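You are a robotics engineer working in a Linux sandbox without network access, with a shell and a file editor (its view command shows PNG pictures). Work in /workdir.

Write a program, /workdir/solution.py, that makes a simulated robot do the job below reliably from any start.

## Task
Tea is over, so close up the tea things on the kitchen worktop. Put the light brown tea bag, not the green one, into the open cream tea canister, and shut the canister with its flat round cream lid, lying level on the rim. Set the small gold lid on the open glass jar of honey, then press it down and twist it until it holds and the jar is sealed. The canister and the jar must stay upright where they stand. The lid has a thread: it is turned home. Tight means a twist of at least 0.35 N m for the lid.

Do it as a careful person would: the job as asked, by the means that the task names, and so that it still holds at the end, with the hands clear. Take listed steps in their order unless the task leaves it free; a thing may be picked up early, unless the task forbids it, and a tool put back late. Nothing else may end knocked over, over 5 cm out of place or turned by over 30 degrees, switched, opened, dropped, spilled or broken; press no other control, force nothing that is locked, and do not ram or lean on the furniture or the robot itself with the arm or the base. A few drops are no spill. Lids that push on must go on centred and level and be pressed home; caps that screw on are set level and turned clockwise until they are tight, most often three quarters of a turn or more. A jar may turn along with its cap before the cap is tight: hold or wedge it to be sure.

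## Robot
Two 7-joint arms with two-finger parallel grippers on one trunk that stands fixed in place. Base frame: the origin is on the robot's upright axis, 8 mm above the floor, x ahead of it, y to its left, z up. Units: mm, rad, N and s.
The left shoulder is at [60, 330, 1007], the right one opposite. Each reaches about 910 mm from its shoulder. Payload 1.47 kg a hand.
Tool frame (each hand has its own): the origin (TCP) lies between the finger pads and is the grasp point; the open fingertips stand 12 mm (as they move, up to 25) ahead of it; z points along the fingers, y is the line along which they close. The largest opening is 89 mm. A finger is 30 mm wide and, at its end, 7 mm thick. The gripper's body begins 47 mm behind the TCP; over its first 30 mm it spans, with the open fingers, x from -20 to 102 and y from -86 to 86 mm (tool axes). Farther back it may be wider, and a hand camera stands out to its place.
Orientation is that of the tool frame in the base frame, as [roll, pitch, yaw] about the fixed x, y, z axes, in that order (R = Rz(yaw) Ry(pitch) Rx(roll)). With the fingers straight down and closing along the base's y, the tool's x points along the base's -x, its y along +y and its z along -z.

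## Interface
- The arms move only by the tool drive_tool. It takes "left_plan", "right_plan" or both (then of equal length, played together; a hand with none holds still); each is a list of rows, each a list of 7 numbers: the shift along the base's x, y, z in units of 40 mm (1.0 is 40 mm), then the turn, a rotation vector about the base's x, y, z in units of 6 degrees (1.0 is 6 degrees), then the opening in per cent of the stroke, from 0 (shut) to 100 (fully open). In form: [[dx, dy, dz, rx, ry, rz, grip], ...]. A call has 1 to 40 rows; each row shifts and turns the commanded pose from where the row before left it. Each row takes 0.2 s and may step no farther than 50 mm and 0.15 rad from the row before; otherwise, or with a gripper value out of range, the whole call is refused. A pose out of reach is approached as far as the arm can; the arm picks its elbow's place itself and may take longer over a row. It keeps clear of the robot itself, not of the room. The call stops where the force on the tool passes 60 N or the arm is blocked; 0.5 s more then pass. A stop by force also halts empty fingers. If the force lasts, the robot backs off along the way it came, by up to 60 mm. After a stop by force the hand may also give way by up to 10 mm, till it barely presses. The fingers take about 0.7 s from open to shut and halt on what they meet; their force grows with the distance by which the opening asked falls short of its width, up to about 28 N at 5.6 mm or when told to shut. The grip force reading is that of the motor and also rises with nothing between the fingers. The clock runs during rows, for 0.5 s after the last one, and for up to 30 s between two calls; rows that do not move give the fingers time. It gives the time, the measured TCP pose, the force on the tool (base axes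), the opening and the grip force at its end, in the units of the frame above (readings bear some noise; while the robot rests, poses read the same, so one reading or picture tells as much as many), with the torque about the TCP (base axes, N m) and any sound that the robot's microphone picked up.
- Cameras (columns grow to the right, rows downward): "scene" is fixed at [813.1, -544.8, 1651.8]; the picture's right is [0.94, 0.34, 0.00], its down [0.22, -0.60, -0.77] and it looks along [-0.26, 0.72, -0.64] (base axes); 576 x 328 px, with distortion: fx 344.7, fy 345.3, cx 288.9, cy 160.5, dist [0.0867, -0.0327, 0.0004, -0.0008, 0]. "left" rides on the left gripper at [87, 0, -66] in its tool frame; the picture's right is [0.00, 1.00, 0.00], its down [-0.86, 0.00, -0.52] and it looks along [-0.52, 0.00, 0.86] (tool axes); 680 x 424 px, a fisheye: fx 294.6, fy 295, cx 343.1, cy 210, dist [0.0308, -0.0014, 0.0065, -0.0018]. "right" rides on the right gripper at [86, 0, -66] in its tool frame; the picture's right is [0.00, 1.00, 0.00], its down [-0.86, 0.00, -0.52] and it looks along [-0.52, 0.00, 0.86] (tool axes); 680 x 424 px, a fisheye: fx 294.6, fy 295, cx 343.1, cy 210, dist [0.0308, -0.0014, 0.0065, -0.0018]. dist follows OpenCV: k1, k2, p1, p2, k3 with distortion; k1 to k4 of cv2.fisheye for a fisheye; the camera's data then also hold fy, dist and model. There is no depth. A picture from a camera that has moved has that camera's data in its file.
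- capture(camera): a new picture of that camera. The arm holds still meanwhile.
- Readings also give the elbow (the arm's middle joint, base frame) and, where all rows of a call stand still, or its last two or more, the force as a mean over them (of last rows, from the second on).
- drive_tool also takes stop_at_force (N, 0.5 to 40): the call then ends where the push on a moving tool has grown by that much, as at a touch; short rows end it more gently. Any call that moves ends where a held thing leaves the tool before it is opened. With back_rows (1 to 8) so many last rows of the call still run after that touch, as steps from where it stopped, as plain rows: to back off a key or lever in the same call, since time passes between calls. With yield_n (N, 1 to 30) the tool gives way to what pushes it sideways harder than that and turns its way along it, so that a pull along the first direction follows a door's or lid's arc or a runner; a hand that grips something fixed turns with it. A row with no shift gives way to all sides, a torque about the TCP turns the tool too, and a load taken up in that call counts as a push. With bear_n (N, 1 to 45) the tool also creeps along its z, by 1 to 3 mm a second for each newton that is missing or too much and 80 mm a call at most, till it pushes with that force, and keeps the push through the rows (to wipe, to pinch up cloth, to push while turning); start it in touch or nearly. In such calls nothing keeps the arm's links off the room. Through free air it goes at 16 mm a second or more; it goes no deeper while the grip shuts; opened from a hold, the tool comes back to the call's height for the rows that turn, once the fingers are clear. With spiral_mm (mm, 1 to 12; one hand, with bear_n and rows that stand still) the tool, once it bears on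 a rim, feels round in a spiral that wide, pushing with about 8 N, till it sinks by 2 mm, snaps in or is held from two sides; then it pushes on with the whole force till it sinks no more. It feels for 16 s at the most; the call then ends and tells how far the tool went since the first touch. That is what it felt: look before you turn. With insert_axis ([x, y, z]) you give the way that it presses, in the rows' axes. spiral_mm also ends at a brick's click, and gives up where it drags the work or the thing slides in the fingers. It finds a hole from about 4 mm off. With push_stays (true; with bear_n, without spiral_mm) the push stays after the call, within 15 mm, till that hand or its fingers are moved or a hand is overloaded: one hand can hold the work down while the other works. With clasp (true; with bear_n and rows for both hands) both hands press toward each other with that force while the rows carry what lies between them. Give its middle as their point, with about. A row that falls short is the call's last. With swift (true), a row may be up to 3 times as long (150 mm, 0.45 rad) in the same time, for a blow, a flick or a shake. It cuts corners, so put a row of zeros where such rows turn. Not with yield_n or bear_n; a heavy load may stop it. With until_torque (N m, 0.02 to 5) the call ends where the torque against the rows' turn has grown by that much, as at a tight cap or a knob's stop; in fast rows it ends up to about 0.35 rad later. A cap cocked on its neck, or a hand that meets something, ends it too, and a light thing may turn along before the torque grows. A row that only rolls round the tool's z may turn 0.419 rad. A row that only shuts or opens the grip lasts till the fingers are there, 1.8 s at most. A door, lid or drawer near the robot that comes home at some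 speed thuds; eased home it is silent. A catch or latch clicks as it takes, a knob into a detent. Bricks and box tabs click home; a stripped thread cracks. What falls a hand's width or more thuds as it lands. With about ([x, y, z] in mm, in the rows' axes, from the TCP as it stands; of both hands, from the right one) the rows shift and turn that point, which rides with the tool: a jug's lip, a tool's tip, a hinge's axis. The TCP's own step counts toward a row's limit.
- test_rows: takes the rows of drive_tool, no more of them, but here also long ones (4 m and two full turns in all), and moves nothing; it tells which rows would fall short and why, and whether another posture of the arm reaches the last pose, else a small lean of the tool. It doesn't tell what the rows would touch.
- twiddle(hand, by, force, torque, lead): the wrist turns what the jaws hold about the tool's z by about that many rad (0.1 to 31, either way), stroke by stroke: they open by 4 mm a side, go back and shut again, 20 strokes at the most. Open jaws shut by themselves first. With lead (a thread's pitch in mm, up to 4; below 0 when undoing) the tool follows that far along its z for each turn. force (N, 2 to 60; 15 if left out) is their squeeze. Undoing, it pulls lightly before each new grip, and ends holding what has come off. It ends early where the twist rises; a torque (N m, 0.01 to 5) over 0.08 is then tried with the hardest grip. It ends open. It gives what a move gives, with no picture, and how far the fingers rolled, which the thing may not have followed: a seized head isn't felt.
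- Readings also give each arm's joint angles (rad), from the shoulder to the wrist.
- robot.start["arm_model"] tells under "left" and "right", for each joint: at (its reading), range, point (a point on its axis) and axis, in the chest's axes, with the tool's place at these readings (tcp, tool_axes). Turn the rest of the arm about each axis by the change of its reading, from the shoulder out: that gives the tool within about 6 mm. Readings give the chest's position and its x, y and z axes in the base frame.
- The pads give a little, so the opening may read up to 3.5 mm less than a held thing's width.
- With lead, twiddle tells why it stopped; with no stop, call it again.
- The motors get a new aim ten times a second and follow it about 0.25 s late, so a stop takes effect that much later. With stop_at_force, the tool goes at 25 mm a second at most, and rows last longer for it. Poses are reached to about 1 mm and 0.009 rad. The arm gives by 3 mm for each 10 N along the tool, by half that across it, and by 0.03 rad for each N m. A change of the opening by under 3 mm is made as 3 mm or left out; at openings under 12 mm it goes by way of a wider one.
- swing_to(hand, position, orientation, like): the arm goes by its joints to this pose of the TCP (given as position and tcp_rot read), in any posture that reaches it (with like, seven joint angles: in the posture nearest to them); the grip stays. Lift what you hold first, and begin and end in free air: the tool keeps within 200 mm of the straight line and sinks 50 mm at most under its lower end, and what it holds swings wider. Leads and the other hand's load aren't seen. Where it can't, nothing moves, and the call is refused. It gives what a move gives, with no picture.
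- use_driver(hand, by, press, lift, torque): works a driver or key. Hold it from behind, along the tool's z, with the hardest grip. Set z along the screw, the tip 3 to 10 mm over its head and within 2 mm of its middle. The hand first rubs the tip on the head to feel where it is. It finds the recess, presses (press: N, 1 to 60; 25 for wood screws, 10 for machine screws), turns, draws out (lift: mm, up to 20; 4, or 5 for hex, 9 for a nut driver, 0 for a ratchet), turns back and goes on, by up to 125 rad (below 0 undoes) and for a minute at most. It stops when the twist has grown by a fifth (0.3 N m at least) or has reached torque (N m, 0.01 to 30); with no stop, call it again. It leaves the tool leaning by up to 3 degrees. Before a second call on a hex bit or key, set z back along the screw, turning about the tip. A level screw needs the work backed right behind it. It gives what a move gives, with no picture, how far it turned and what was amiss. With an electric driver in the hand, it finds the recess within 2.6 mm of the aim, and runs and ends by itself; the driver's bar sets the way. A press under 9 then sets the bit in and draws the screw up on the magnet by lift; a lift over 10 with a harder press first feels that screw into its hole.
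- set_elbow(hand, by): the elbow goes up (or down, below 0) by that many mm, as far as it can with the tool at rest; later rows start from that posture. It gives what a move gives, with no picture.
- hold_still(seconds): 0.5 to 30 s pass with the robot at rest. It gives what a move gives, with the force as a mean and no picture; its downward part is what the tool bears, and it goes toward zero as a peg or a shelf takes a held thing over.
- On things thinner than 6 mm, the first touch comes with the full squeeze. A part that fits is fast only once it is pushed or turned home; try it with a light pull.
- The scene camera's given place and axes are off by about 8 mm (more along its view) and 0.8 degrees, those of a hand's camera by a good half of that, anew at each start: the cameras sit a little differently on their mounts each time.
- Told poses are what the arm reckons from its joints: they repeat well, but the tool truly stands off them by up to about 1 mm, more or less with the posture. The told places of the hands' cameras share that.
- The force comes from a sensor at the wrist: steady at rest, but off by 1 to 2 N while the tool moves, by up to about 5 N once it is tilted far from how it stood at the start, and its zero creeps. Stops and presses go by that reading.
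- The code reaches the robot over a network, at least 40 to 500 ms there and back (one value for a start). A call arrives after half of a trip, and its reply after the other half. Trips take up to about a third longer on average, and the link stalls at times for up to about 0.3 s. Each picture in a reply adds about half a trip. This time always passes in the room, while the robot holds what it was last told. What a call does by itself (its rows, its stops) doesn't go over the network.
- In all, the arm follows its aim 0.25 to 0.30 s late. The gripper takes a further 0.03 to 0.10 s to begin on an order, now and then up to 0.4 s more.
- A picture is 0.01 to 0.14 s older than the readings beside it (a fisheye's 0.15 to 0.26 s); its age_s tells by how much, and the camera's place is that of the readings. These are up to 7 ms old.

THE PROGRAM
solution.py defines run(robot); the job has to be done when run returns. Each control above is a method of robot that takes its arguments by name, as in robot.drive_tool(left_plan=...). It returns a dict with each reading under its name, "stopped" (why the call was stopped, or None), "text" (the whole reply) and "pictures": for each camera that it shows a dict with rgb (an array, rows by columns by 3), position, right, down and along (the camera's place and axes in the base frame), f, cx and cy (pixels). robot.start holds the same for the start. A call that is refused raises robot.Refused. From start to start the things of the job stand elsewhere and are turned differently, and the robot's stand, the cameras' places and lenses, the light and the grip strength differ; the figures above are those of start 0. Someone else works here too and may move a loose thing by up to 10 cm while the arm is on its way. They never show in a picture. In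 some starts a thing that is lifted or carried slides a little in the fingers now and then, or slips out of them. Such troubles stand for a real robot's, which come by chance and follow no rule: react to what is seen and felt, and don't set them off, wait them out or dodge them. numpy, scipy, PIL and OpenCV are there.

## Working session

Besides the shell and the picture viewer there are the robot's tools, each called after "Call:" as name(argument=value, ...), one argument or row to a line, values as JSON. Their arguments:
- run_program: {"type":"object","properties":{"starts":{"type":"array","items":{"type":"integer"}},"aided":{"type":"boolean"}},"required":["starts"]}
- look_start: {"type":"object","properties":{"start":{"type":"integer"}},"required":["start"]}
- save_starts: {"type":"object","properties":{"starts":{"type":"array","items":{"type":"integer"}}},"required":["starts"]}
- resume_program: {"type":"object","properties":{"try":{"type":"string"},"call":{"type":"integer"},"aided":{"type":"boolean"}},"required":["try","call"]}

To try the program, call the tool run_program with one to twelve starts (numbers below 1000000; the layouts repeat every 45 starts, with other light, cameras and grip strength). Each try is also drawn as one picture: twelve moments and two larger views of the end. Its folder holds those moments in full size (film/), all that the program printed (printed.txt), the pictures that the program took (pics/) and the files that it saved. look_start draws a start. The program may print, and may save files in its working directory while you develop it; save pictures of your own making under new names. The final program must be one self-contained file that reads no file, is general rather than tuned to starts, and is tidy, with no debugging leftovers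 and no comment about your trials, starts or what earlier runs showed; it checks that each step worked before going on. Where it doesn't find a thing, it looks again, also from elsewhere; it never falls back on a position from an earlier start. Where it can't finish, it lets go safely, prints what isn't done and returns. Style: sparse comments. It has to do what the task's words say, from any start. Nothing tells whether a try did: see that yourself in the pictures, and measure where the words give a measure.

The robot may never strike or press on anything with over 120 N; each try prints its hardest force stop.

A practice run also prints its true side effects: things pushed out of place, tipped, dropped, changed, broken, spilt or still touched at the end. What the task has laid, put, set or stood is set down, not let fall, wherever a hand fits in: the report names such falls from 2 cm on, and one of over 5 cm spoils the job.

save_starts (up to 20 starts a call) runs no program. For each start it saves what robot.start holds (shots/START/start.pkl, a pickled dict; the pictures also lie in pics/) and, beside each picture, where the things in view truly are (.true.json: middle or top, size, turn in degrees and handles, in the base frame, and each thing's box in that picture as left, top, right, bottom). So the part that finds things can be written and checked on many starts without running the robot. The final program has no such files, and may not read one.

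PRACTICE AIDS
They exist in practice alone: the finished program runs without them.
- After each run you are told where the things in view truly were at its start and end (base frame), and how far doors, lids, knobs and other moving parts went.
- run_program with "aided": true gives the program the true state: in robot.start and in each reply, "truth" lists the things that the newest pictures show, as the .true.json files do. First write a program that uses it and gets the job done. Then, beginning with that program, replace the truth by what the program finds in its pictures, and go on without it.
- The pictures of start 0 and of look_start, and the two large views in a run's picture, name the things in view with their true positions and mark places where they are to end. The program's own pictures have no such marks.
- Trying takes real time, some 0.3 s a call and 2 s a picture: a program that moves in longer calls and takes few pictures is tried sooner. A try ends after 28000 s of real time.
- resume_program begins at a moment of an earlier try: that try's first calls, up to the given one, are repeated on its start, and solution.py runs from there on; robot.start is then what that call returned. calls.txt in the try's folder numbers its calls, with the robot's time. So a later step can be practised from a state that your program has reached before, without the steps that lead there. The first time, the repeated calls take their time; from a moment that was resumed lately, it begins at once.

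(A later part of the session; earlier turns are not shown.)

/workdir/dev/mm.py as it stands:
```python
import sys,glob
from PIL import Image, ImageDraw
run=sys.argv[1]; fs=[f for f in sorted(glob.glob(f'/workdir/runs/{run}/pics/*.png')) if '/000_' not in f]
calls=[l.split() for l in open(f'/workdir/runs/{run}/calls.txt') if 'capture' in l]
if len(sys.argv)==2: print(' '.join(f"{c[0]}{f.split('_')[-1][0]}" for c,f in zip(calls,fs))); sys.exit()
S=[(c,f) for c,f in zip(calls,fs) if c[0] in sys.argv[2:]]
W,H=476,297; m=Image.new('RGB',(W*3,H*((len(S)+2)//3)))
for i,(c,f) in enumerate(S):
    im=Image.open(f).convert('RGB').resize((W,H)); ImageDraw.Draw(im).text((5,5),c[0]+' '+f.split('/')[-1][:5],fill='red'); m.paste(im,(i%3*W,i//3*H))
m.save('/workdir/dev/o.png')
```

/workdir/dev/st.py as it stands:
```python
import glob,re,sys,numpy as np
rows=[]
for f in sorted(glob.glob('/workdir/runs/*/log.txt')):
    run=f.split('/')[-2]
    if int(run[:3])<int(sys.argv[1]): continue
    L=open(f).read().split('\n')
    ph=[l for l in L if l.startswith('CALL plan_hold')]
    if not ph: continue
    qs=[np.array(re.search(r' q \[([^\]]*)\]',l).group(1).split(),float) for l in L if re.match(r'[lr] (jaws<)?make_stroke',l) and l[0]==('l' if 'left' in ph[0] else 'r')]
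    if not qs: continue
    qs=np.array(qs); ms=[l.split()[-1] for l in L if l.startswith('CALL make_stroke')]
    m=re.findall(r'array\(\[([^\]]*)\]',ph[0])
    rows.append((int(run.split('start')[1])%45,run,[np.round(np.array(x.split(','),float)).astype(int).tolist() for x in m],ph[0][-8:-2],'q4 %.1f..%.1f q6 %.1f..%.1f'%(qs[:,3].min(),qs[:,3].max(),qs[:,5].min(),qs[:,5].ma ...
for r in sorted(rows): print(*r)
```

Call:
run_program(
  starts=[61112,497,542,587,502,537,501,521,522,496,532,535],
  aided=true,
)

```text
start 61112: the program ran to its end; ended at 344 s after 203 calls; force stops 0; side effects: none; picture: runs/113_start61112/film.png
truly, at the start (base frame, mm): breakfast tea bag middle [670.0, 242.0, 921.0], turned 3.0 degrees; tea canister middle [799.0, 268.0, 985.0], turned 3.0 degrees; tea canister lid middle [692.0, 393.0, 931.0], turned 3.0 degrees; clover honey jar middle [697.0, 23.0, 974.0], turned -70.0 degrees
truly, at the end (base frame, mm): breakfast tea bag middle [670.0, 242.0, 921.0], turned 3.0 degrees; tea canister middle [799.0, 268.0, 985.0], turned 3.0 degrees; tea canister lid middle [692.0, 393.0, 931.0], turned 3.0 degrees; clover honey jar middle [695.0, 21.0, 974.0], turned -70.0 degrees
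True rel 91.0
True 0.6327652483277458 rel 167.0

start 497: the program ran to its end; ended at 331 s after 187 calls; force stops 0; side effects: none; picture: runs/113_start497/film.png
truly, at the start (base frame, mm): breakfast tea bag middle [670.0, 241.0, 921.0], turned 3.0 degrees; tea canister middle [799.0, 268.0, 985.0], turned 3.0 degrees; tea canister lid middle [692.0, 393.0, 931.0], turned 3.0 degrees; clover honey jar middle [697.0, 22.0, 974.0], turned -70.0 degrees
truly, at the end (base frame, mm): breakfast tea bag middle [670.0, 241.0, 921.0], turned 3.0 degrees; tea canister middle [799.0, 268.0, 985.0], turned 3.0 degrees; tea canister lid middle [692.0, 393.0, 931.0], turned 3.0 degrees; clover honey jar middle [695.0, 22.0, 974.0], turned -70.0 degrees
True rel 92.0
True 0.8410898099664127 rel 182.0

start 542: the program ran to its end; ended at 391 s after 197 calls; force stops 0; side effects: none; picture: runs/113_start542/film.png
truly, at the start (base frame, mm): breakfast tea bag middle [670.0, 241.0, 921.0], turned 3.0 degrees; tea canister middle [799.0, 268.0, 985.0], turned 3.0 degrees; tea canister lid middle [692.0, 393.0, 931.0], turned 3.0 degrees; clover honey jar middle [697.0, 22.0, 974.0], turned -70.0 degrees
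truly, at the end (base frame, mm): breakfast tea bag middle [670.0, 241.0, 921.0], turned 3.0 degrees; tea canister middle [799.0, 268.0, 985.0], turned 3.0 degrees; tea canister lid middle [692.0, 393.0, 931.0], turned 3.0 degrees; clover honey jar middle [695.0, 22.0, 974.0], turned -68.0 degrees
True rel 92.0
True 0.6801504291848637 rel 182.0

start 587: the program ran to its end; ended at 341 s after 181 calls; force stops 0; side effects: none; picture: runs/113_start587/film.png
truly, at the start (base frame, mm): breakfast tea bag middle [670.0, 242.0, 921.0], turned 3.0 degrees; tea canister middle [799.0, 268.0, 985.0], turned 3.0 degrees; tea canister lid middle [692.0, 393.0, 931.0], turned 3.0 degrees; clover honey jar middle [697.0, 23.0, 974.0], turned -70.0 degrees
truly, at the end (base frame, mm): breakfast tea bag middle [670.0, 242.0, 921.0], turned 3.0 degrees; tea canister middle [799.0, 268.0, 985.0], turned 3.0 degrees; tea canister lid middle [692.0, 393.0, 931.0], turned 3.0 degrees; clover honey jar middle [696.0, 23.0, 974.0], turned -69.0 degrees
True rel 91.0
True 0.8153476989378228 rel 181.0

start 502: the program ran to its end; ended at 349 s after 179 calls; force stops 0; side effects: none; picture: runs/113_start502/film.png
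truly, at the start (base frame, mm): breakfast tea bag middle [676.0, 275.0, 925.0], turned 4.0 degrees; tea canister middle [804.0, 304.0, 989.0], turned 4.0 degrees; tea canister lid middle [695.0, 427.0, 934.0], turned 4.0 degrees; clover honey jar middle [677.0, 48.0, 978.0], turned -59.0 degrees
truly, at the end (base frame, mm): breakfast tea bag middle [676.0, 275.0, 925.0], turned 4.0 degrees; tea canister middle [804.0, 304.0, 989.0], turned 4.0 degrees; tea canister lid middle [695.0, 427.0, 934.0], turned 4.0 degrees; clover honey jar middle [676.0, 49.0, 978.0], turned -63.0 degrees
True rel 73.0
True 0.5724818696506234 rel 163.0

start 537: the program ran to its end; ended at 386 s after 179 calls; force stops 0; side effects: none; picture: runs/113_start537/film.png
truly, at the start (base frame, mm): breakfast tea bag middle [676.0, 303.0, 923.0], turned 7.0 degrees; tea canister middle [802.0, 338.0, 987.0], turned 7.0 degrees; tea canister lid middle [687.0, 455.0, 933.0], turned 7.0 degrees; clover honey jar middle [686.0, 50.0, 976.0], turned -137.0 degrees
truly, at the end (base frame, mm): breakfast tea bag middle [676.0, 303.0, 923.0], turned 7.0 degrees; tea canister middle [802.0, 338.0, 987.0], turned 7.0 degrees; tea canister lid middle [687.0, 455.0, 933.0], turned 7.0 degrees; clover honey jar middle [685.0, 49.0, 976.0], turned -138.0 degrees
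True rel 155.0
True 0.7874258892368462 rel 245.0

start 501: the program ran to its end; ended at 386 s after 208 calls; force stops 0; side effects: none; picture: runs/113_start501/film.png
truly, at the start (base frame, mm): breakfast tea bag middle [644.0, 131.0, 928.0], turned 4.0 degrees; tea canister middle [772.0, 160.0, 992.0], turned 4.0 degrees; tea canister lid middle [663.0, 283.0, 937.0], turned 4.0 degrees; clover honey jar middle [660.0, -177.0, 981.0], turned -32.0 degrees
truly, at the end (base frame, mm): breakfast tea bag middle [644.0, 131.0, 928.0], turned 4.0 degrees; tea canister middle [772.0, 160.0, 992.0], turned 4.0 degrees; tea canister lid middle [663.0, 283.0, 937.0], turned 4.0 degrees; clover honey jar middle [663.0, -180.0, 981.0], turned -46.0 degrees; lid middle [663.0, -180.0, 1033.0], turned 95.0 degrees
truly, parts that move: kettle lid turns from 0 (shut) to 82 (open) degrees: -0 at the start, -0 to -0 on the way, -0 at the end
True rel 50.0
True 0.5595219676292074 rel 141.0

start 521: the program ran to its end; ended at 357 s after 184 calls; force stops 0; side effects: none; picture: runs/113_start521/film.png
truly, at the start (base frame, mm): breakfast tea bag middle [568.0, 139.0, 924.0], turned -122.0 degrees; tea canister middle [743.0, 89.0, 988.0], turned -6.0 degrees; tea canister lid middle [658.0, 229.0, 933.0], turned -6.0 degrees; clover honey jar middle [557.0, -242.0, 977.0], turned -43.0 degrees
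truly, at the end (base frame, mm): breakfast tea bag middle [568.0, 139.0, 924.0], turned -122.0 degrees; tea canister middle [743.0, 89.0, 988.0], turned -6.0 degrees; tea canister lid middle [658.0, 229.0, 933.0], turned -6.0 degrees; clover honey jar middle [557.0, -240.0, 977.0], turned -44.0 degrees; lid middle [557.0, -240.0, 1029.0], turned 43.0 degrees; large glass board middle [628.0, -321.0, 918.0], turned -6.0 degrees
True rel 357.0
True 0.7197814015345435 rel 87.0

start 522: the program ran to its end; ended at 321 s after 192 calls; force stops 0; side effects: none; picture: runs/113_start522/film.png
truly, at the start (base frame, mm): breakfast tea bag middle [691.0, -8.0, 926.0], turned -5.0 degrees; tea canister middle [823.0, 0.0, 990.0], turned -5.0 degrees; tea canister lid middle [735.0, 138.0, 935.0], turned -5.0 degrees; clover honey jar middle [664.0, -289.0, 979.0], turned -1.0 degrees
truly, at the end (base frame, mm): breakfast tea bag middle [691.0, -8.0, 926.0], turned -5.0 degrees; tea canister middle [823.0, 0.0, 990.0], turned -5.0 degrees; tea canister lid middle [735.0, 138.0, 935.0], turned -5.0 degrees; clover honey jar middle [661.0, -288.0, 979.0], turned -1.0 degrees; lid middle [661.0, -288.0, 1031.0], turned 93.0 degrees
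True rel 4.0
True 0.6905374287664221 rel 94.0

start 496: the program ran to its end; ended at 367 s after 194 calls; force stops 0; side effects: none; picture: runs/113_start496/film.png
truly, at the start (base frame, mm): breakfast tea bag middle [615.0, -384.0, 914.0], turned -50.0 degrees; tea canister middle [715.0, -470.0, 978.0], turned -50.0 degrees; tea canister lid middle [750.0, -310.0, 924.0], turned -50.0 degrees; clover honey jar middle [504.0, -610.0, 967.0], turned 160.0 degrees
truly, at the end (base frame, mm): breakfast tea bag middle [615.0, -384.0, 914.0], turned -50.0 degrees; tea canister middle [715.0, -470.0, 978.0], turned -50.0 degrees; tea canister lid middle [750.0, -310.0, 924.0], turned -50.0 degrees; clover honey jar middle [529.0, -628.0, 967.0], turned 140.0 degrees; lid middle [529.0, -628.0, 1020.0], turned 62.0 degrees
truly, parts that move: front right ring knob turns from 0 (shut) to 165 (open) degrees: 0 at the start, 0 to 0 on the way, 0 at the end; back right ring knob turns from 0 (shut) to 165 (open) degrees: 0 at the start, 0 to 0 on the way, 0 at the end; top oven dial turns from 0 (shut) to 200 (open) degrees: 0 at the start, 0 to 0 on the way, 0 at the end
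True rel 167.0
True 0.9300500978297193 rel 282.0

start 532: the program ran to its end; ended at 437 s after 405 calls; force stops 0; side effects: none; picture: runs/113_start532/film.png
truly, at the start (base frame, mm): breakfast tea bag middle [578.0, -369.0, 919.0], turned -47.0 degrees; tea canister middle [681.0, -450.0, 983.0], turned -47.0 degrees; tea canister lid middle [708.0, -288.0, 928.0], turned -47.0 degrees; clover honey jar middle [496.0, -667.0, 972.0], turned -79.0 degrees
truly, at the end (base frame, mm): breakfast tea bag middle [578.0, -369.0, 919.0], turned -47.0 degrees; tea canister middle [681.0, -450.0, 983.0], turned -47.0 degrees; tea canister lid middle [708.0, -288.0, 928.0], turned -47.0 degrees; clover honey jar middle [496.0, -669.0, 972.0], turned -79.0 degrees
truly, parts that move: front right ring knob turns from 0 (shut) to 165 (open) degrees: 0 at the start, 0 to 0 on the way, 0 at the end; top oven dial turns from 0 (shut) to 200 (open) degrees: 0 at the start, 0 to 0 on the way, 0 at the end; kettle lid turns from 0 (shut) to 82 (open) degrees: -0 at the start, -0 to -0 on the way, -0 at the end; cutlery unit right drawer slides from 0 (shut) to 417 (open) mm: 0 at the start, 0 to 0 on the way, 0 at the end
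Trouble: cannot find the gold lid
Trouble: cannot find the gold lid
Trouble: cannot find the gold lid
Trouble: cannot find the gold lid
Trouble: cannot find the gold lid
Trouble: cannot find the gold lid
False rel 32.0
Trouble: the fingers missed the gold lid
Trouble: the fingers missed the gold lid
Trouble: the jar has moved
Trouble: the fingers missed the gold lid
Trouble: the jar has moved
Trouble: the jar has moved
False 0 rel 32.0

start 535: the program ran to its end; ended at 388 s after 185 calls; force stops 0; side effects: none; picture: runs/113_start535/film.png
truly, at the start (base frame, mm): breakfast tea bag middle [683.0, 239.0, 923.0], turned 4.0 degrees; tea canister middle [811.0, 269.0, 987.0], turned 4.0 degrees; tea canister lid middle [702.0, 391.0, 932.0], turned 4.0 degrees; clover honey jar middle [808.0, -39.0, 976.0], turned -117.0 degrees
truly, at the end (base frame, mm): breakfast tea bag middle [683.0, 239.0, 923.0], turned 4.0 degrees; tea canister middle [811.0, 269.0, 987.0], turned 4.0 degrees; tea canister lid middle [702.0, 391.0, 932.0], turned 4.0 degrees; clover honey jar middle [805.0, -39.0, 976.0], turned -117.0 degrees
True rel 134.0
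True 0.7588370219001349 rel 224.0
```

```bash
cd /workdir/dev; python3 st.py 113; grep -E "NOTE|STILL|PRINT|HELD|SHOT|CALL" ../runs/113_start532/log.txt | sed -E 's/(tea bag|canister|cream lid|tea canister):\[[^]]*\]\S*//g' | head -50 | cut -c1-200
```

```text
SHOT 0    honey jar:[496.0, -667.0, 972.0]/-79.0/0
SHOT 1    honey jar:[496.0, -667.0, 972.0]/-79.0/0
SHOT 2    honey jar:[496.0, -667.0, 972.0]/-79.0/0
SHOT 3    honey jar:[496.0, -667.0, 972.0]/-79.0/0
SHOT 4    honey jar:[496.0, -667.0, 972.0]/-79.0/0 gold lid:[304.0, -691.0, 923.0]/-47.0/0
SHOT 5    honey jar:[496.0, -667.0, 972.0]/-79.0/0 gold lid:[304.0, -691.0, 923.0]/-47.0/0
NOTE canister True [ 680.7 -450.6  914.2] err [-0.3 -0.6 -1.3]
NOTE cream lid True [ 708.7 -288.6  914.2] err [ 0.7 -0.6 -0.8]
NOTE tea bag True [ 577.9 -368.6  914.4] err [-0.1  0.4 -1.1]
NOTE honey jar True [ 496.  -667.8  914.3] err [ 0.  -0.8 -1.2]
NOTE gold lid False None err 
NOTE gold lid False None err 
SHOT 6    honey jar:[496.0, -667.0, 972.0]/-79.0/0 gold lid:[304.0, -691.0, 923.0]/-47.0/0
NOTE gold lid False None err 
NOTE gold lid True [ 667.  -214.5  913. ] err [363.  476.5  -2.5]
SHOT 7    honey jar:[496.0, -667.0, 972.0]/-79.0/0 gold lid:[304.0, -691.0, 923.0]/-47.0/0
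SHOT 8    honey jar:[496.0, -667.0, 972.0]/-79.0/0 gold lid:[304.0, -691.0, 923.0]/-47.0/0
NOTE honey jar True [ 495.9 -666.9  915.6] err [-0.1  0.1  0.1]
SHOT 9    honey jar:[496.0, -667.0, 972.0]/-79.0/0 gold lid:[304.0, -691.0, 923.0]/-47.0/0
SHOT 10    honey jar:[496.0, -667.0, 972.0]/-79.0/0 gold lid:[304.0, -691.0, 923.0]/-47.0/0
NOTE gold lid False [ 667.  -214.5  913. ] err 
SHOT 11    honey jar:[496.0, -667.0, 972.0]/-79.0/0 gold lid:[304.0, -691.0, 923.0]/-47.0/0
SHOT 12    honey jar:[496.0, -667.0, 972.0]/-79.0/0 gold lid:[304.0, -691.0, 923.0]/-47.0/0
NOTE gold lid False [ 667.  -214.5  913. ] err 
SHOT 13    honey jar:[496.0, -667.0, 972.0]/-79.0/0 gold lid:[304.0, -691.0, 923.0]/-47.0/0
NOTE gold lid False [ 667.  -214.5  913. ] err 
NOTE gold lid False [ 667.  -214.5  913. ] err 
SHOT 14    honey jar:[496.0, -667.0, 972.0]/-79.0/0 gold lid:[304.0, -691.0, 923.0]/-47.0/0
NOTE gold lid True [ 661.3 -219.2  916.9] err [357.3 471.8   1.4]
SHOT 15    honey jar:[496.0, -667.0, 972.0]/-79.0/0 gold lid:[304.0, -691.0, 923.0]/-47.0/0
SHOT 16    honey jar:[496.0, -667.0, 972.0]/-79.0/0 gold lid:[304.0, -691.0, 923.0]/-47.0/0
NOTE gold lid False [ 661.3 -219.2  916.9] err 
SHOT 17    honey jar:[496.0, -667.0, 972.0]/-79.0/0 gold lid:[304.0, -691.0, 923.0]/-47.0/0
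SHOT 18    honey jar:[496.0, -667.0, 972.0]/-79.0/0 gold lid:[304.0, -691.0, 923.0]/-47.0/0
NOTE gold lid False [ 661.3 -219.2  916.9] err 
SHOT 19    honey jar:[496.0, -667.0, 972.0]/-79.0/0 gold lid:[304.0, -691.0, 923.0]/-47.0/0
SHOT 20    honey jar:[496.0, -667.0, 972.0]/-79.0/0 gold lid:[304.0, -691.0, 923.0]/-47.0/0
NOTE gold lid False [ 661.3 -219.2  916.9] err 
PRINT Trouble: cannot find the gold lid
SHOT 21    honey jar:[496.0, -667.0, 972.0]/-79.0/0 gold lid:[304.0, -691.0, 923.0]/-47.0/0
SHOT 22    honey jar:[496.0, -667.0, 972.0]/-79.0/0 gold lid:[304.0, -691.0, 923.0]/-47.0/0
NOTE gold lid False [ 661.3 -219.2  916.9] err 
NOTE gold lid False [ 661.3 -219.2  916.9] err 
SHOT 23    honey jar:[496.0, -667.0, 972.0]/-79.0/0 gold lid:[304.0, -691.0, 923.0]/-47.0/0
SHOT 24    honey jar:[496.0, -667.0, 972.0]/-79.0/0 gold lid:[304.0, -691.0, 923.0]/-47.0/0
NOTE gold lid False [ 661.3 -219.2  916.9] err 
NOTE gold lid False [ 661.3 -219.2  916.9] err 
SHOT 25    honey jar:[496.0, -667.0, 972.0]/-79.0/0 gold lid:[304.0, -691.0, 923.0]/-47.0/0
SHOT 26    honey jar:[496.0, -667.0, 972.0]/-79.0/0 gold lid:[304.0, -691.0, 923.0]/-47.0/0
NOTE gold lid False [ 661.3 -219.2  916.9] err Traceback (most recent call last):
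  File "/workdir/dev/st.py", line 13, in <module>
    rows.append((int(run.split('start')[1])%45,run,[np.round(np.array(x.split(','),float)).astype(int).tolist() for x in m],ph[0][-8:-2],'q4 %.1f..%.1f q6 %.1f..%.1f'%(qs[:,3].min(),qs[:,3].max(),qs[:,5].min(),qs[:,5].max()),ms[1:2],ms[-1],sum('PRINT Trouble' in l for l in L)))
                                                                                                                                                                                                                                         ~~^^^^
IndexError: list index out of range
```

```bash
cd /workdir/dev; for r in 496 61112; do echo == $r; grep -E "PRINT|SHOT|CALL" ../runs/113_start$r/log.txt | sed -E 's/(tea bag|canister|cream lid|tea canister):\[[^]]*\]\S*//g' | tail -24 | cut -c1-170; done
```

```text
== 496
CALL gold_lid_is_on True
PRINT True rel 167.0
CALL plan_hold None
SHOT 16    honey jar:[503.0, -609.0, 967.0]/161.0/0 gold lid:[503.0, -609.0, 1023.0]/-32.0/0
CALL sight_jar (array([-0.1, -0.7, -0.8]), [np.float64(0.727136274592744)])
CALL make_stroke 0:-3
CALL make_stroke 55:5
CALL make_stroke 110:0
CALL make_stroke 165:1
CALL make_stroke 220:7
SHOT 17    honey jar:[502.0, -607.0, 967.0]/139.0/0 gold lid:[502.0, -607.0, 1020.0]/61.0/0
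SHOT 18    honey jar:[502.0, -607.0, 967.0]/139.0/0 gold lid:[502.0, -607.0, 1020.0]/61.0/0
CALL gold_lid_is_on True
SHOT 19    honey jar:[502.0, -607.0, 967.0]/139.0/0 gold lid:[502.0, -607.0, 1020.0]/61.0/0
CALL sight_jar (array([ 0.3, -0.2, -0.8]), [np.float64(0.7972883201307721)])
CALL wring 13.5:93
SHOT 20    honey jar:[529.0, -628.0, 967.0]/140.0/0 gold lid:[529.0, -628.0, 1020.0]/62.0/0
SHOT 21    honey jar:[529.0, -628.0, 967.0]/140.0/0 gold lid:[529.0, -628.0, 1020.0]/62.0/0
SHOT 22    honey jar:[529.0, -628.0, 967.0]/140.0/0 gold lid:[529.0, -628.0, 1020.0]/62.0/0
SHOT 23    honey jar:[529.0, -628.0, 967.0]/140.0/0 gold lid:[529.0, -628.0, 1020.0]/62.0/0
CALL gold_lid_is_on True
CALL feel_lid [1.3 1.5 1.7]
CALL jar_is_sealed True
PRINT True 0.9300500978297193 rel 282.0
== 61112
SHOT 12    honey jar:[697.0, 23.0, 974.0]/-70.0/0 gold lid:[640.0, -8.0, 1063.0]/23.0/0
CALL release [array([-2.3,  0. , -7.5])]
SHOT 13    honey jar:[694.0, 22.0, 974.0]/-69.0/0 gold lid:[694.0, 22.0, 1030.0]/22.0/0
SHOT 14    honey jar:[694.0, 22.0, 974.0]/-69.0/0 gold lid:[694.0, 22.0, 1030.0]/22.0/0
CALL gold_lid_is_on True
PRINT True rel 91.0
CALL plan_hold (array([-3.6, -9.3, 66. ]), array([ 75. , -40.9, -90.9]), 'left')
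SHOT 15    honey jar:[694.0, 22.0, 974.0]/-69.0/0 gold lid:[694.0, 22.0, 1030.0]/22.0/0
CALL sight_jar (array([ 1. , -0.1, -0.8]), [np.float64(0.9636363636363636)])
SHOT 16    honey jar:[695.0, 21.0, 974.0]/-70.0/0 gold lid:[695.0, 21.0, 1030.0]/22.0/0
CALL sight_jar (array([ 1.6, -0.2, -0.8]), [np.float64(0.9824561403508771)])
CALL make_stroke 0:7
CALL make_stroke 50:7
CALL make_stroke 100:2
CALL make_stroke 150:0
CALL make_stroke 199:2
CALL make_stroke 249:-8
CALL make_stroke 273:63
SHOT 17    honey jar:[696.0, 21.0, 974.0]/-70.0/0 gold lid:[696.0, 21.0, 1027.0]/97.0/0
SHOT 18    honey jar:[696.0, 21.0, 974.0]/-70.0/0 gold lid:[696.0, 21.0, 1027.0]/97.0/0
CALL gold_lid_is_on True
CALL feel_lid [2.8 2.5 2.7]
CALL jar_is_sealed True
PRINT True 0.6327652483277458 rel 167.0
```

```bash
cd /workdir/dev; cat vision.py
```

```text
"""Closes up the tea things: tea bag into the canister, cream lid on, gold lid screwed onto the honey jar.

Lengths are in mm and angles in degrees. A thing's foot is the middle of its underside.
"""
from contextlib import suppress
from itertools import combinations, cycle, product

import cv2
import numpy as np
from scipy.spatial.distance import cdist
from scipy.spatial.transform import Rotation

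UP = np.array([0.0, 0.0, 1.0])
FLAT = np.array([1.0, 1.0, 0.0])
ZERO = np.zeros(3)


class Trouble(Exception):
    """A step did not work."""


def unit(v):
    return v / np.linalg.norm(v, axis=-1, keepdims=True)


def apart(a, b):
    return np.linalg.norm((a - b) * FLAT, axis=-1)


def spin(degrees, axis=UP):
    return Rotation.from_rotvec(degrees * np.asarray(axis, float), degrees=True).as_matrix()


def ahead(heading):
    return spin(heading)[:, 0]


def fingertip(opening):
    """How far the fingertips stand ahead of the TCP."""
    return np.sqrt(55 ** 2 - (opening / 2 - 9) ** 2) - 30.44


BAG, CANISTER, LID, JAR, CAP = "tea bag", "canister", "cream lid", "honey jar", "gold lid"
SIZE = {BAG: (32, 7), CANISTER: (50, 135), LID: (50, 26), JAR: (34, 113), CAP: (29, 15)}  # radius, height
RING = np.array([ahead(a) for a in range(0, 360, 5)])
SIDES = np.repeat(RING[::18], 15, axis=0)
SQUARE = 22.3 * SIDES + np.tile(np.linspace(-19, 19, 15), 4)[:, None] * np.cross(UP, SIDES)

# Outline, its outward normals, its height over the foot, and 1 if brighter inside, -1 if darker, 0 if either.
EDGES = {
    BAG: [(SQUARE, SIDES, 5, 0)],
    CANISTER: [(48.3 * RING, RING, 135, 1), (45.5 * RING, RING, 135, -1)],
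    LID: [(49.5 * RING, RING, 21, 1)],
    JAR: [(29.2 * RING, RING, 96.5, 1), (24.7 * RING, RING, 96.5, -1)],
    CAP: [(28.6 * RING, RING, 15, 1)],
}
CORNERS = {LID: [(46, 26), (49.7, 22), (49.8, 11.3)], CAP: [(27, 15), (28.7, 13), (29, 0)]}  # radius, height
LEAST_SCORE = {BAG: 0.45, CANISTER: 0.36, LID: 0.55, JAR: 0.33, CAP: 0.55}
LEAST_SHARE = {BAG: 0.7, CANISTER: 0.36, LID: 0.55, JAR: 0.42, CAP: 0.62}
SURE_BAG = 0.46  # wood grain and floor tiles also form squares, but of lower quality

# Silhouette edges of a finger, from the middle of its pad's front edge.
FINGER_EDGES = [
    ((16, 2.5, -1.4), (16, 5.9, -1.4)),
    ((16, 6.86, -2), (16, 6.86, -11)),
    ((-12, 0, -0.24), (11, 0, -0.24)),
    ((-14.5, 0, -28), (-14.5, 0, -2)),
    ((8.1, 13.75, -12), (8.1, 13.75, -29)),
]


# ---------------------------------------------------------------- seeing

class View:
    """A hand camera's picture. mount corrects the camera's told pose: a shift and a turn in its own axes."""

    def __init__(self, picture, tcp, tool, opening, mount=None):
        self.lens, self.tcp, self.tool, self.opening = picture, tcp, tool, opening
        self.rgb = cv2.GaussianBlur(np.float32(picture["rgb"]), (0, 0), 0.6)
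        self.eye = np.array(picture["position"], float)
        self.axes = np.array([picture[k] for k in ("right", "down", "along")], float).T
        self.free = np.zeros(self.rgb.shape[:2], np.float32)
        cv2.circle(self.free[3:-50], (int(picture["cx"]), int(picture["cy"])), int(1.1 * picture["f"]), 1, -1)
        if mount is not None:
            self.eye, self.axes = self.eye + self.axes @ mount[:3], self.axes @ spin(1, mount[3:])
            self.hide_fingers()
        room = np.log(self.rgb[::4, ::4][self.free[::4, ::4] > 0] + 30)
        warmth = room[:, 0] - room[:, 2]
        self.wood = np.median(room[warmth >= np.percentile(warmth, 80)], axis=0)

    def hide_fingers(self):
        plate = [(-1, 1), (8, 1), (15, -12), (15, -40), (-1, -40)]
        knuckle = [(5, -36), (45, -55), (45, -70), (-10, -70)]
        for side, part in product((1, -1), (plate, knuckle)):
            corners = [(x, side * (self.opening / 2 + y), fingertip(self.opening) + z)
                       for x in (-16, 16) for y, z in part]
            pixels = self.project(self.tcp + corners @ self.tool.T)
            cv2.fillConvexPoly(self.free, cv2.convexHull(np.int32(pixels)), 0)

    def project(self, points):
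        q = (points - self.eye) @ self.axes
        r = np.hypot(q[..., 0], q[..., 1]) + 1e-9
        t = np.minimum(np.arctan2(r, q[..., 2]), 1.5)
        s = t * np.polyval([*self.lens["dist"][3::-1], 1], t * t) / r
        return q[..., :2] * s[..., None] * (self.lens["f"], self.lens["fy"]) + (self.lens["cx"], self.lens["cy"])

    def sample(self, pixels):
        """The colours at a 2D array of pixels, and which of them show the room."""
        pixels = np.float32(pixels)
        return (cv2.remap(self.rgb, pixels, None, cv2.INTER_LINEAR),
                cv2.remap(self.free, pixels, None, cv2.INTER_NEAREST))

    def rectify(self, grid):
        rgb, free = self.sample(self.project(grid))
        return np.log(rgb + 30), free

    def tint(self, centre, reach):
        """A patch's log colour against the worktop's wood, its unevenness and the share of it in view."""
        image, free = self.rectify(plane(centre, reach, reach / 6))
        patch = image[free == free.max()]
        return np.median(patch, axis=0) - self.wood, patch[:, 1].std(), free.mean()


def plane(centre, reach, cell):
    steps = np.arange(-reach, reach + 0.1, cell)
    return centre + np.stack(np.meshgrid(steps, steps, 0), -1)[:, :, 0]


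def fit(views, trace, start, spread, reaches=(5, 3, 2)):
    """Fits the numbers from which trace(numbers, view) gives edges (points, tangents, signs) to the pictures.

    Returns them with each picture's share of edge points that lie on an edge.
    """
    numbers = np.array(start, float)
    for reach in reaches:
        marks = [nearest_edges(view, *trace(numbers, view), reach) for view in views]

        def misses(x):
            return np.array([((view.project(trace(x, view)[0]) - goals) * normals).sum(1)
                             for view, (goals, normals, _, _) in zip(views, marks)])

        strength, seen = (np.array([mark[i] for mark in marks]) for i in (2, 3))
        for _ in range(4):
            miss = misses(numbers)
            trust = strength / np.hypot(1, 4 * miss / reach)
            slopes = [((misses(numbers + d) - miss) * trust).ravel() / 1e-3 for d in 1e-3 * np.eye(len(numbers))]
            numbers -= np.linalg.lstsq(np.vstack([np.transpose(slopes), np.diag(1 / np.array(spread))]),
                                       np.r_[(miss * trust).ravel(), (numbers - start) / spread], rcond=None)[0]
    return numbers, (strength * (np.abs(misses(numbers)) < 1.3)).sum(1) / np.maximum(seen.sum(1), 24)


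def nearest_edges(view, points, tangents, signs, reach):
    """For each edge point: the picture's edge across from it, the normal, that edge's strength, whether in view."""
    offsets = np.arange(-reach - 1, reach + 1.01, 0.1)
    pixels = view.project(points)
    normals = unit(view.project(points + 0.1 * tangents) - pixels + 1e-9)[:, ::-1] * (-1, 1)
    rgb, free = view.sample(pixels[:, None] + normals[:, None] * offsets[:, None])
    drop = -np.gradient(cv2.GaussianBlur(rgb, (31, 1), 5), 0.1, axis=1)
    edge = np.where(signs[:, None], signs[:, None] * drop[..., 1], np.sqrt((drop ** 2).mean(2))).clip(0)
    edge *= (edge >= np.roll(edge, 1, 1)) & (edge > np.roll(edge, -1, 1)) & (np.abs(offsets) <= reach)
    best = (edge * np.exp(-(offsets / reach) ** 2)).argmax(1)
    seen = free.min(1)
    return pixels + normals * offsets[best, None], normals, seen * (edge[range(len(best)), best] / 4).clip(0, 1), seen


def calibrate(shots):
    """Finds how the camera sits on its mount from the outlines of the fingers."""
    views = [View(*shot) for shot in shots]
    tcp = np.mean([(v.tcp - v.eye) @ v.axes for v in views], axis=0)
    tool = np.mean([v.axes.T @ v.tool for v in views], axis=0)
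    finger = np.vstack([np.linspace(a, b, 9) for a, b in FINGER_EDGES])
    along = np.repeat([unit(np.subtract(a, b)) for a, b in FINGER_EDGES], 9, axis=0)

    def trace(mount, view):
        points = finger + (0, view.opening / 2, fingertip(view.opening))
        points, tangents = np.vstack([points, points * (1, -1, 1)]), np.vstack([along, along * (-1, 1, -1)])
        to_room = spin(1, mount[3:]) @ view.axes.T
        return view.eye + (tcp + points @ tool.T - mount[:3]) @ to_room, tangents @ tool.T @ to_room, -np.ones(90)

    shifts, contrast = np.array(list(product(range(-12, 13), range(-12, 13), range(-24, 25, 2))), float), 0
    for view in views:
        points, tangents, signs = trace(np.zeros(6), view)
        normals = nearest_edges(view, points, tangents, signs, 1)[1]
        pixels = view.project(points - (shifts @ view.axes.T)[:, None])
        outside, inside = (view.sample(pixels + d * normals)[0].sum(2) + 30 for d in (2, -2))
        contrast += np.log(outside / inside).clip(-0.7, 0.7).mean(1)
    mount, shares = fit(views, trace, [*shifts[contrast.argmax()], 0, 0, 0], [9, 9, 9, 0.7, 0.7, 0.7], (4, 2, 1.5))
    if shares.mean() < 0.5:
        raise Trouble("a hand camera does not show its fingers")
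    return mount


def worktop_height(pairs):
    """The height of the plane on which pairs of pictures agree best."""
    def agreement(height):
        total = 0
        for pair in pairs:
            grid = plane(pair[0].eye * FLAT + (150, 0, height), 330, 3)
            (a, free_a), (b, free_b) = (view.rectify(grid) for view in pair)
            a, b = (np.tanh(30 * (cv2.GaussianBlur(i, (0, 0), 1) - cv2.GaussianBlur(i, (0, 0), 3))) for i in (a, b))
            total += ((a * b).sum(2) * free_a * free_b).sum()
        return total

    rough = max(range(760, 1060, 8), key=agreement)
    return max(range(rough - 6, rough + 7, 2), key=agreement)


def edge_field(view, grid):
    """Edge directions on a plane, as complex numbers with and without the sense of the edge, and what is in view."""
    image, free = view.rectify(grid)
    image = cv2.GaussianBlur(image, (0, 0), 0.7)
    slope = (cv2.Sobel(image, -1, 1, 0) + 1j * cv2.Sobel(image, -1, 0, 1)) / 8
    signed, unsigned = slope[..., 1], (slope ** 2).mean(2)
    return free * signed / (np.abs(signed) + 0.015), free * unsigned / (np.abs(unsigned) + 0.015 ** 2), free


def along_outline(field, outline, weights):
    """For each cell, the weighted mean of a field over an outline (in cells) around it."""
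    half = int(np.abs(outline).max()) + 2
    kernel = np.zeros((2 * half + 1,) * 2, np.complex64)
    np.add.at(kernel, tuple(np.rint(outline[:, 1::-1]).astype(int).T + half), weights / len(outline))
    return sum(cv2.filter2D(np.float32(part(field)), -1, part(kernel).copy(), borderType=cv2.BORDER_CONSTANT)
               for part in (np.real, np.imag))


def candidates(views, name, centre, reach, cell=2.0):
    """Yields the likeliest places (score, foot, yaw) of a thing that stands at the centre's height."""
    grid = plane(centre, reach + SIZE[name][0], cell)
    yaws = np.arange(0, 90, 7.5) if name == BAG else [0]
    total, weight = np.zeros((2, len(yaws), *grid.shape[:2]))
    for view, (outline, normals, height, sign) in product(views, EDGES[name]):
        signed, unsigned, free = edge_field(view, grid + height * UP)
        steep = unit(view.eye - grid)[..., 2] ** 4
        for i, yaw in enumerate(yaws):
            cells, outward = outline @ spin(yaw).T / cell, normals @ spin(yaw).T @ (1, 1j, 0)
            score, seen = along_outline(unsigned, cells, outward ** 2), along_outline(free, cells, 1)
            if sign:
                score = (score + along_outline(signed, cells, -sign * outward)) / 2
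            total[i] += steep * seen * score
            weight[i] += steep * seen * np.maximum(seen, 0.8) + 0.02 / len(views)
    scores = total / weight
    for _ in range(12):
        i, row, column = np.unravel_index(scores.argmax(), scores.shape)
        if scores[i, row, column] < LEAST_SCORE[name]:
            return
        yield scores[i, row, column], grid[row, column], yaws[i]
        scores[:, apart(grid, grid[row, column]) < 15] = -1


def lid_edges(name, foot, axes, eye):
    """The outline of a lid's chamfered disc as seen from eye."""
    local, (radius, height) = (eye - foot) @ axes, CORNERS[name][1]
    corner = np.digitize(np.degrees(np.arctan2(RING @ local - radius, local[2] - height)), (-45, 0))
    radius, height = np.array(CORNERS[name])[corner].T
    return foot + (radius[:, None] * RING + height[:, None] * UP) @ axes.T, np.cross(UP, RING) @ axes.T


def edges(name, foot, axes, view):
    if name in CORNERS:  # the gold lid mirrors the hand, so it may be darker than what lies around it
        return *lid_edges(name, foot, axes, view.eye), np.full(len(RING), int(name == LID))
    parts = [(foot + (outline + height * UP) @ axes.T, np.cross(UP, normals) @ axes.T, np.full(len(outline), sign))
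             for outline, normals, height, sign in EDGES[name]]
    return [np.concatenate(p) for p in zip(*parts)]


def close_edges(name, foot, axes, view):
    """From close by, the gold lid's top is clearer than its outline."""
    top = foot + (28 * RING + 15 * UP) @ axes.T, np.cross(UP, RING) @ axes.T, np.zeros(len(RING), int)
    outline = edges(name, foot, axes, view)
    return [np.concatenate(p) for p in zip(top, outline)] if name == CAP else outline


def refine(views, name, foot, yaw, play=3.0):
    """Foot, yaw and edge shares of an upright thing; play is how freely its height may change."""
    x, shares = fit(views, lambda x, view: edges(name, x[:3], spin(x[3]), view),
                    [*foot, yaw], [10, 10, play, 10 if name == BAG else 0.01])
    return x[:3], x[3], shares


def colour_fits(view, name, foot):
    height, reach = {BAG: (6, 12), CANISTER: (134, 26), LID: (26, 26), JAR: (58, 15), CAP: (15, 15)}[name]
    (red, green, blue), uneven, seen = view.tint(foot + height * UP, reach)
    return seen > 0.7 and {BAG: green > 0.15 and blue - green > 0.15 and 0.008 < uneven < 0.06,
                           CANISTER: green > -0.45 and blue - green > 0,
                           LID: green > 0.25 and blue - green > 0.15 and uneven < 0.06,
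                           JAR: green < 0.1 and red - green > -0.22,
                           CAP: green > 0.08 and uneven < 0.12}[name]


def sharpness(view, foot, yaw):
    """The step in colour across the faintest side of a square."""
    image, _ = view.rectify(foot + 5 * UP + np.array([SQUARE + out * SIDES for out in range(-3, 5)]) @ spin(yaw).T)
    steps = np.linalg.norm(image[2:] - image[:-2], axis=2).max(0)
    return np.median(steps.reshape(4, -1), axis=1).min()


def detect(views, name, centre, reach):
    """All that has a thing's shape and colour near centre: (quality, foot, yaw), the best first."""
    found = []
    for score, foot, yaw in candidates(views, name, centre, reach):
        top = foot + SIZE[name][1] * UP
        steep = sorted(views, key=lambda view: -unit(view.eye - foot)[2] * view.tint(top, 20)[2])[:3]
        if any(colour_fits(view, name, foot) for view in steep[:2]):
            foot, yaw, shares = refine(steep, name, foot, yaw, 3 if len(steep) > 1 else 0.3)
            if shares.max() <= LEAST_SHARE[name]:
                continue
            if name != BAG:
                found.append((score * shares.max(), foot, yaw))
            elif score * shares[:2].mean() > SURE_BAG or sharpness(steep[shares.argmax()], foot, yaw) > 0.08:
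                found.append((score * shares[:2].mean(), foot, yaw))
    return sorted(found, key=lambda item: -item[0])


def fit_tilted(views, name, foot, axes, about, spread):
    """Foot, axes and edge share of a thing that may have shifted and tilted (in its own axes) about a point."""
    def pose(x):
        turn = spin(1, axes[:, :2] @ x[3:])
        return about + turn @ (foot - about) + axes @ x[:3], turn @ axes

    x, shares = fit(views, lambda x, view: close_edges(name, *pose(x), view), np.zeros(5), spread, (8, 5, 3, 2))
    return *pose(x), shares.mean()


def floor_hue(view, foot):
    """How red and dark the inside of the canister is, place by place."""
    grid = plane(foot + 6 * UP, 44, 1)
    hue = view.rectify(grid)[0] @ np.float32([1, -1.3, 0])
    return cv2.GaussianBlur(hue, (0, 0), 2.5)[apart(grid, foot) < 38.9]
```

```bash
cd /workdir/dev; n=$(grep -n "CALL sight_jar" ../runs/113_start496/log.txt | tail -1 | cut -d: -f1); sed -n "$((n-22)),$((n+36))p" ../runs/113_start496/log.txt | sed -E 's/<tighten\S*//; s/<g<\S*//; s/ G [0-9.]+//; s/ q \[[^]]*\]//; /SHOT/d' | cut -c1-160; python3 mm.py 113_start532
```

```text
r make_stroke p [ 505.4 -610.2 1037.9] d [ 0.7  0.7 -0.1] F [-0.1  0.2 13.9] Tz 0.06 op 57.7 
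r make_stroke p [ 505.4 -610.2 1037.8] d [ 0.   0.  -0.1] F [-0.2  0.2 14. ] Tz 0.06 op 57.7 
r unload<make_stroke p [ 503.3 -609.5 1037.8] d [-2.1  0.7  0. ] F [0.5 0.3 2.3] Tz 0.00 op 57.7 
r jaws<make_stroke p [ 503.4 -609.4 1037. ] d [ 0.1  0.1 -0.8] F [0.4 0.2 0.7] Tz -0.01 op 67.5 
CALL make_stroke 220:7
r move<screw p [ 503.4 -609.4 1037.9] d [0.  0.  0.9] F [ 0.3  0.2 -0.1] Tz -0.01 op 67.5 
r move<screw p [ 503.3 -609.5 1039. ] d [-0.1 -0.1  1.1] F [0.3 0.1 0. ] Tz -0.01 op 67.5 
r screw p [ 502.9 -609.9 1038.6] d [-0.4 -0.4 -0.4] F [0.1 0.3 0.2] Tz -0.03 op 67.5 
r jaws<screw p [ 503.  -609.7 1038.8] d [0.1 0.2 0.2] F [0.  0.4 0.2] Tz -0.02 op 67.5 
r move<screw p [ 503.5 -609.6 1039.1] d [0.5 0.1 0.3] F [0.2 0.3 0.3] Tz -0.02 op 67.5 
r move<screw p [ 503.7 -609.6 1078.8] d [ 0.2  0.  39.7] F [-0.1  0.5  0. ] Tz -0.02 op 67.5 
r move<travel<views_of<is_on<gold_lid_is_on p [ 503.7 -609.4 1120.9] d [ 0.   0.2 42.1] F [0.  0.2 0.2] Tz -0.03 op 88.9 
r move<travel<views_of<is_on<gold_lid_is_on p [ 426.9 -645.5 1120.3] d [-76.8 -36.1  -0.6] F [0.5 0.4 0.2] Tz -0.06 op 88.9 
r move<travel<views_of<is_on<gold_lid_is_on p [ 465.4 -585.1 1120.9] d [38.5 60.4  0.6] F [0.4 0.3 0.6] Tz -0.05 op 88.9 
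NOTE gold lid True [ 502.1 -607.4 1011.8] err [ 0.1 -0.4 -0.7]
CALL gold_lid_is_on True
r move<travel<sight_jar<g p [ 465.9 -585.2 1161.4] d [ 0.5 -0.1 40.5] F [0.2 0.3 0. ] Tz -0.04 op 67.5 
r move<travel<sight_jar<g p [ 503.  -608.1 1160.6] d [ 37.1 -22.9  -0.8] F [ 0.  -0.2  0.2] Tz -0.01 op 67.5 
r move<travel<sight_jar<g p [ 503.4 -606.2 1079.5] d [  0.4   1.9 -81.1] F [-0.1  0.3  0.2] Tz -0.02 op 67.5 
CALL sight_jar (array([ 0.3, -0.2, -0.8]), [np.float64(0.7972883201307721)])
r move<wring<g p [ 475.3 -592.1 1075.6] d [-28.1  14.1  -3.9] F [0.5 0.  0.1] Tz -0.02 op 88.9 
r move<wring<g p [ 473.6 -591.3 1074.2] d [-1.7  0.8 -1.4] F [ 0.2  0.  -0.1] Tz 0.02 op 88.9 
r move<wring<g p [ 474.8 -592.  1075.4] d [ 1.2 -0.7  1.2] F [0.6 0.  0.1] Tz -0.04 op 88.9 
r move<wring<g p [ 473.8 -591.7 1005.4] d [ -1.    0.3 -70. ] F [ 0.2  0.  -0.1] Tz 0.02 op 88.9 
r move<wring<g p [ 474.7 -598.4 1001.4] d [ 0.9 -6.7 -4. ] F [0.5 0.4 0.2] Tz -0.01 op 88.9 
r move<wring<g p [ 473.8 -600.2 1001.5] d [-0.9 -1.8  0.1] F [0.4 0.1 0.2] Tz -0.02 op 88.9 
r move<wring<g p [ 473.7 -599.9 1000.5] d [-0.1  0.3 -1. ] F [0.1 0.1 0. ] Tz 0.02 op 88.9 
r move<wring<g p [ 474.8 -599.7 1001.3] d [1.1 0.2 0.8] F [ 0.2  0.  -0.3] Tz 0.00 op 88.9 
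r touch<wring<g p [ 474.8 -599.5  998. ] d [ 0.   0.2 -3.3] F [-0.2  0.   0. ] Tz 0.01 op 88.9 ): the force on the tool changed by as muc
r touch<wring<g p [ 474.3 -599.4  996.2] d [-0.5  0.1 -1.8] F [0.2 0.  0.2] Tz 0.00 op 88.9 ): the force on the tool changed by as muc
r touch<wring<g p [ 474.  -599.   994.7] d [-0.3  0.4 -1.5] F [ 0.3  0.2 -0.1] Tz -0.01 op 88.9 ): the force on the tool changed by as muc
r touch<wring<g p [ 474.4 -598.9  993. ] d [ 0.4  0.1 -1.7] F [ 0.2 -0.1  0.1] Tz 0.01 op 88.9 ): the force on the tool changed by as muc
r touch<wring<g p [ 474.6 -598.9  991.3] d [ 0.2  0.  -1.7] F [ 0.3 -0.2 -0.2] Tz 0.00 op 88.9 ): the force on the tool changed by as muc
r touch<wring<g p [ 474.7 -599.   986.5] d [ 0.1 -0.1 -4.8] F [ 0.3  0.  -0.2] Tz 0.00 op 88.9 ): the force on the tool changed by as muc
r press<wring<g p [ 475.3 -599.   985.1] d [ 0.6  0.  -1.4] F [0.2 0.3 4.5] Tz -0.01 op 88.9 
r press<wring<g p [ 475.7 -599.   984.7] d [ 0.4  0.  -0.4] F [-0.5  0.4  7.7] Tz 0.00 op 88.9 
r wring<g p [ 471.  -594.9  940.3] d [ -4.7   4.1 -44.4] F [-1.   1.9 28.6] Tz -0.07 op 87.0 
r wring<g p [ 476.7 -595.2  938. ] d [ 5.7 -0.3 -2.3] F [-4.2  0.6 45. ] Tz 0.03 op 86.6 
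r wring<g p [ 476.6 -595.1  939.7] d [-0.1  0.1  1.7] F [-0.6  1.7 46. ] Tz -0.08 op 87.0 
r wring<g p [ 476.7 -594.6  941. ] d [0.1 0.5 1.3] F [-1.7  4.2 46.4] Tz -0.17 op 87.0 
r wring<g p [ 476.7 -594.8  943.3] d [ 0.  -0.2  2.3] F [ 1.4  2.5 46.1] Tz -0.37 op 87.4 
r wring<g p [ 476.6 -594.3  945. ] d [-0.1  0.5  1.7] F [ 0.1  4.4 46.7] Tz -0.24 op 87.8 
r wring<g p [ 476.9 -594.3  946.7] d [0.3 0.  1.7] F [ 0.3  3.7 46.2] Tz -0.14 op 87.8 
r wring<g p [ 474.3 -597.7  946.7] d [-2.6 -3.4  0. ] F [ 2.7  2.  26. ] Tz -0.09 op 87.8 
r wring<g p [ 470.8 -600.9  946.5] d [-3.5 -3.2 -0.2] F [1.  1.5 8.4] Tz -0.06 op 87.8 
r wring<g p [ 470.  -604.8  952.8] d [-0.8 -3.9  6.3] F [ 0.1 -0.3  1.7] Tz 0.02 op 89.3 
r wring<g p [ 469.9 -594.2  956.8] d [-0.1 10.6  4. ] F [ 0.3 -0.2 -0.5] Tz -0.01 op 88.9 
r move<wring<g p [ 470.4 -586.  1036.6] d [ 0.5  8.2 79.8] F [ 0.3  0.  -0.4] Tz -0.01 op 88.9 
CALL wring 13.5:93
r move<travel<views_of<is_on<gold_lid_is_on p [ 469.9 -585.6 1120.5] d [-0.5  0.4 83.9] F [ 0.4  0.2 -0.2] Tz 0.00 op 88.9 
r move<travel<views_of<is_on<gold_lid_is_on p [ 427.1 -642.5 1121.6] d [-42.8 -56.9   1.1] F [ 0.1  0.  -0.3] Tz -0.01 op 88.9 
r move<travel<views_of<is_on<gold_lid_is_on p [ 464.3 -583.9 1120.9] d [37.2 58.6 -0.7] F [ 0.1 -0.1 -0.5] Tz 0.00 op 88.9 
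NOTE gold lid True [ 529.1 -628.9 1012.4] err [ 0.1 -0.9 -0.1]
r move<travel<views_of<is_on<gold_lid_is_on p [ 428.1 -647.7 1120.5] d [-36.2 -63.8  -0.4] F [-0.1  0.  -0.3] Tz -0.01 op 88.9 
3l 5l 7l 10r 12r 14r 17r 20r 22r 24r 26r 28r 30r 32r 35l 38r 40r 42r 44r 46r 48r 52r 54r 56r 58r 60r 62r 64r 66r 68r 70r 72r 74r 76r 79r 81r 83r 85r 87r 89r 93r 95r 97r 99r 101r 103r 105r 107r 109r 111r 113r 115r 117r 120r 122r 124r 126r 128r 130r 134r 136r 138r 140r 142r 144r 146r 148r 150r 152r 154r 156r 158r 161r 163r 165r 167r 169r 171r 175r 177r 179r 181r 183r 185r 187r 189r 191r 193r 195r 197r 199r 202r 204r 206r 208r 210r 212r 216r 218r 220r 222r 224r 226r 228r 230r 232r 234r 236r 238r 240r 243l 246r 248r 250r 252r 254r 256r 260r 262r 264r 266r 268r 270r 274r 284r 286r 288r 290r 292r 294r 298r 308r 310r 312r 314r 316r 318r 322r 327r 329r 331r 333r 335r 337r 341r 352r 354r 356r 358r 360r 362r 366r 371r 373r 375r 377r 379r 381r 385r 390r 392r 394r 396r 398r 400r
```

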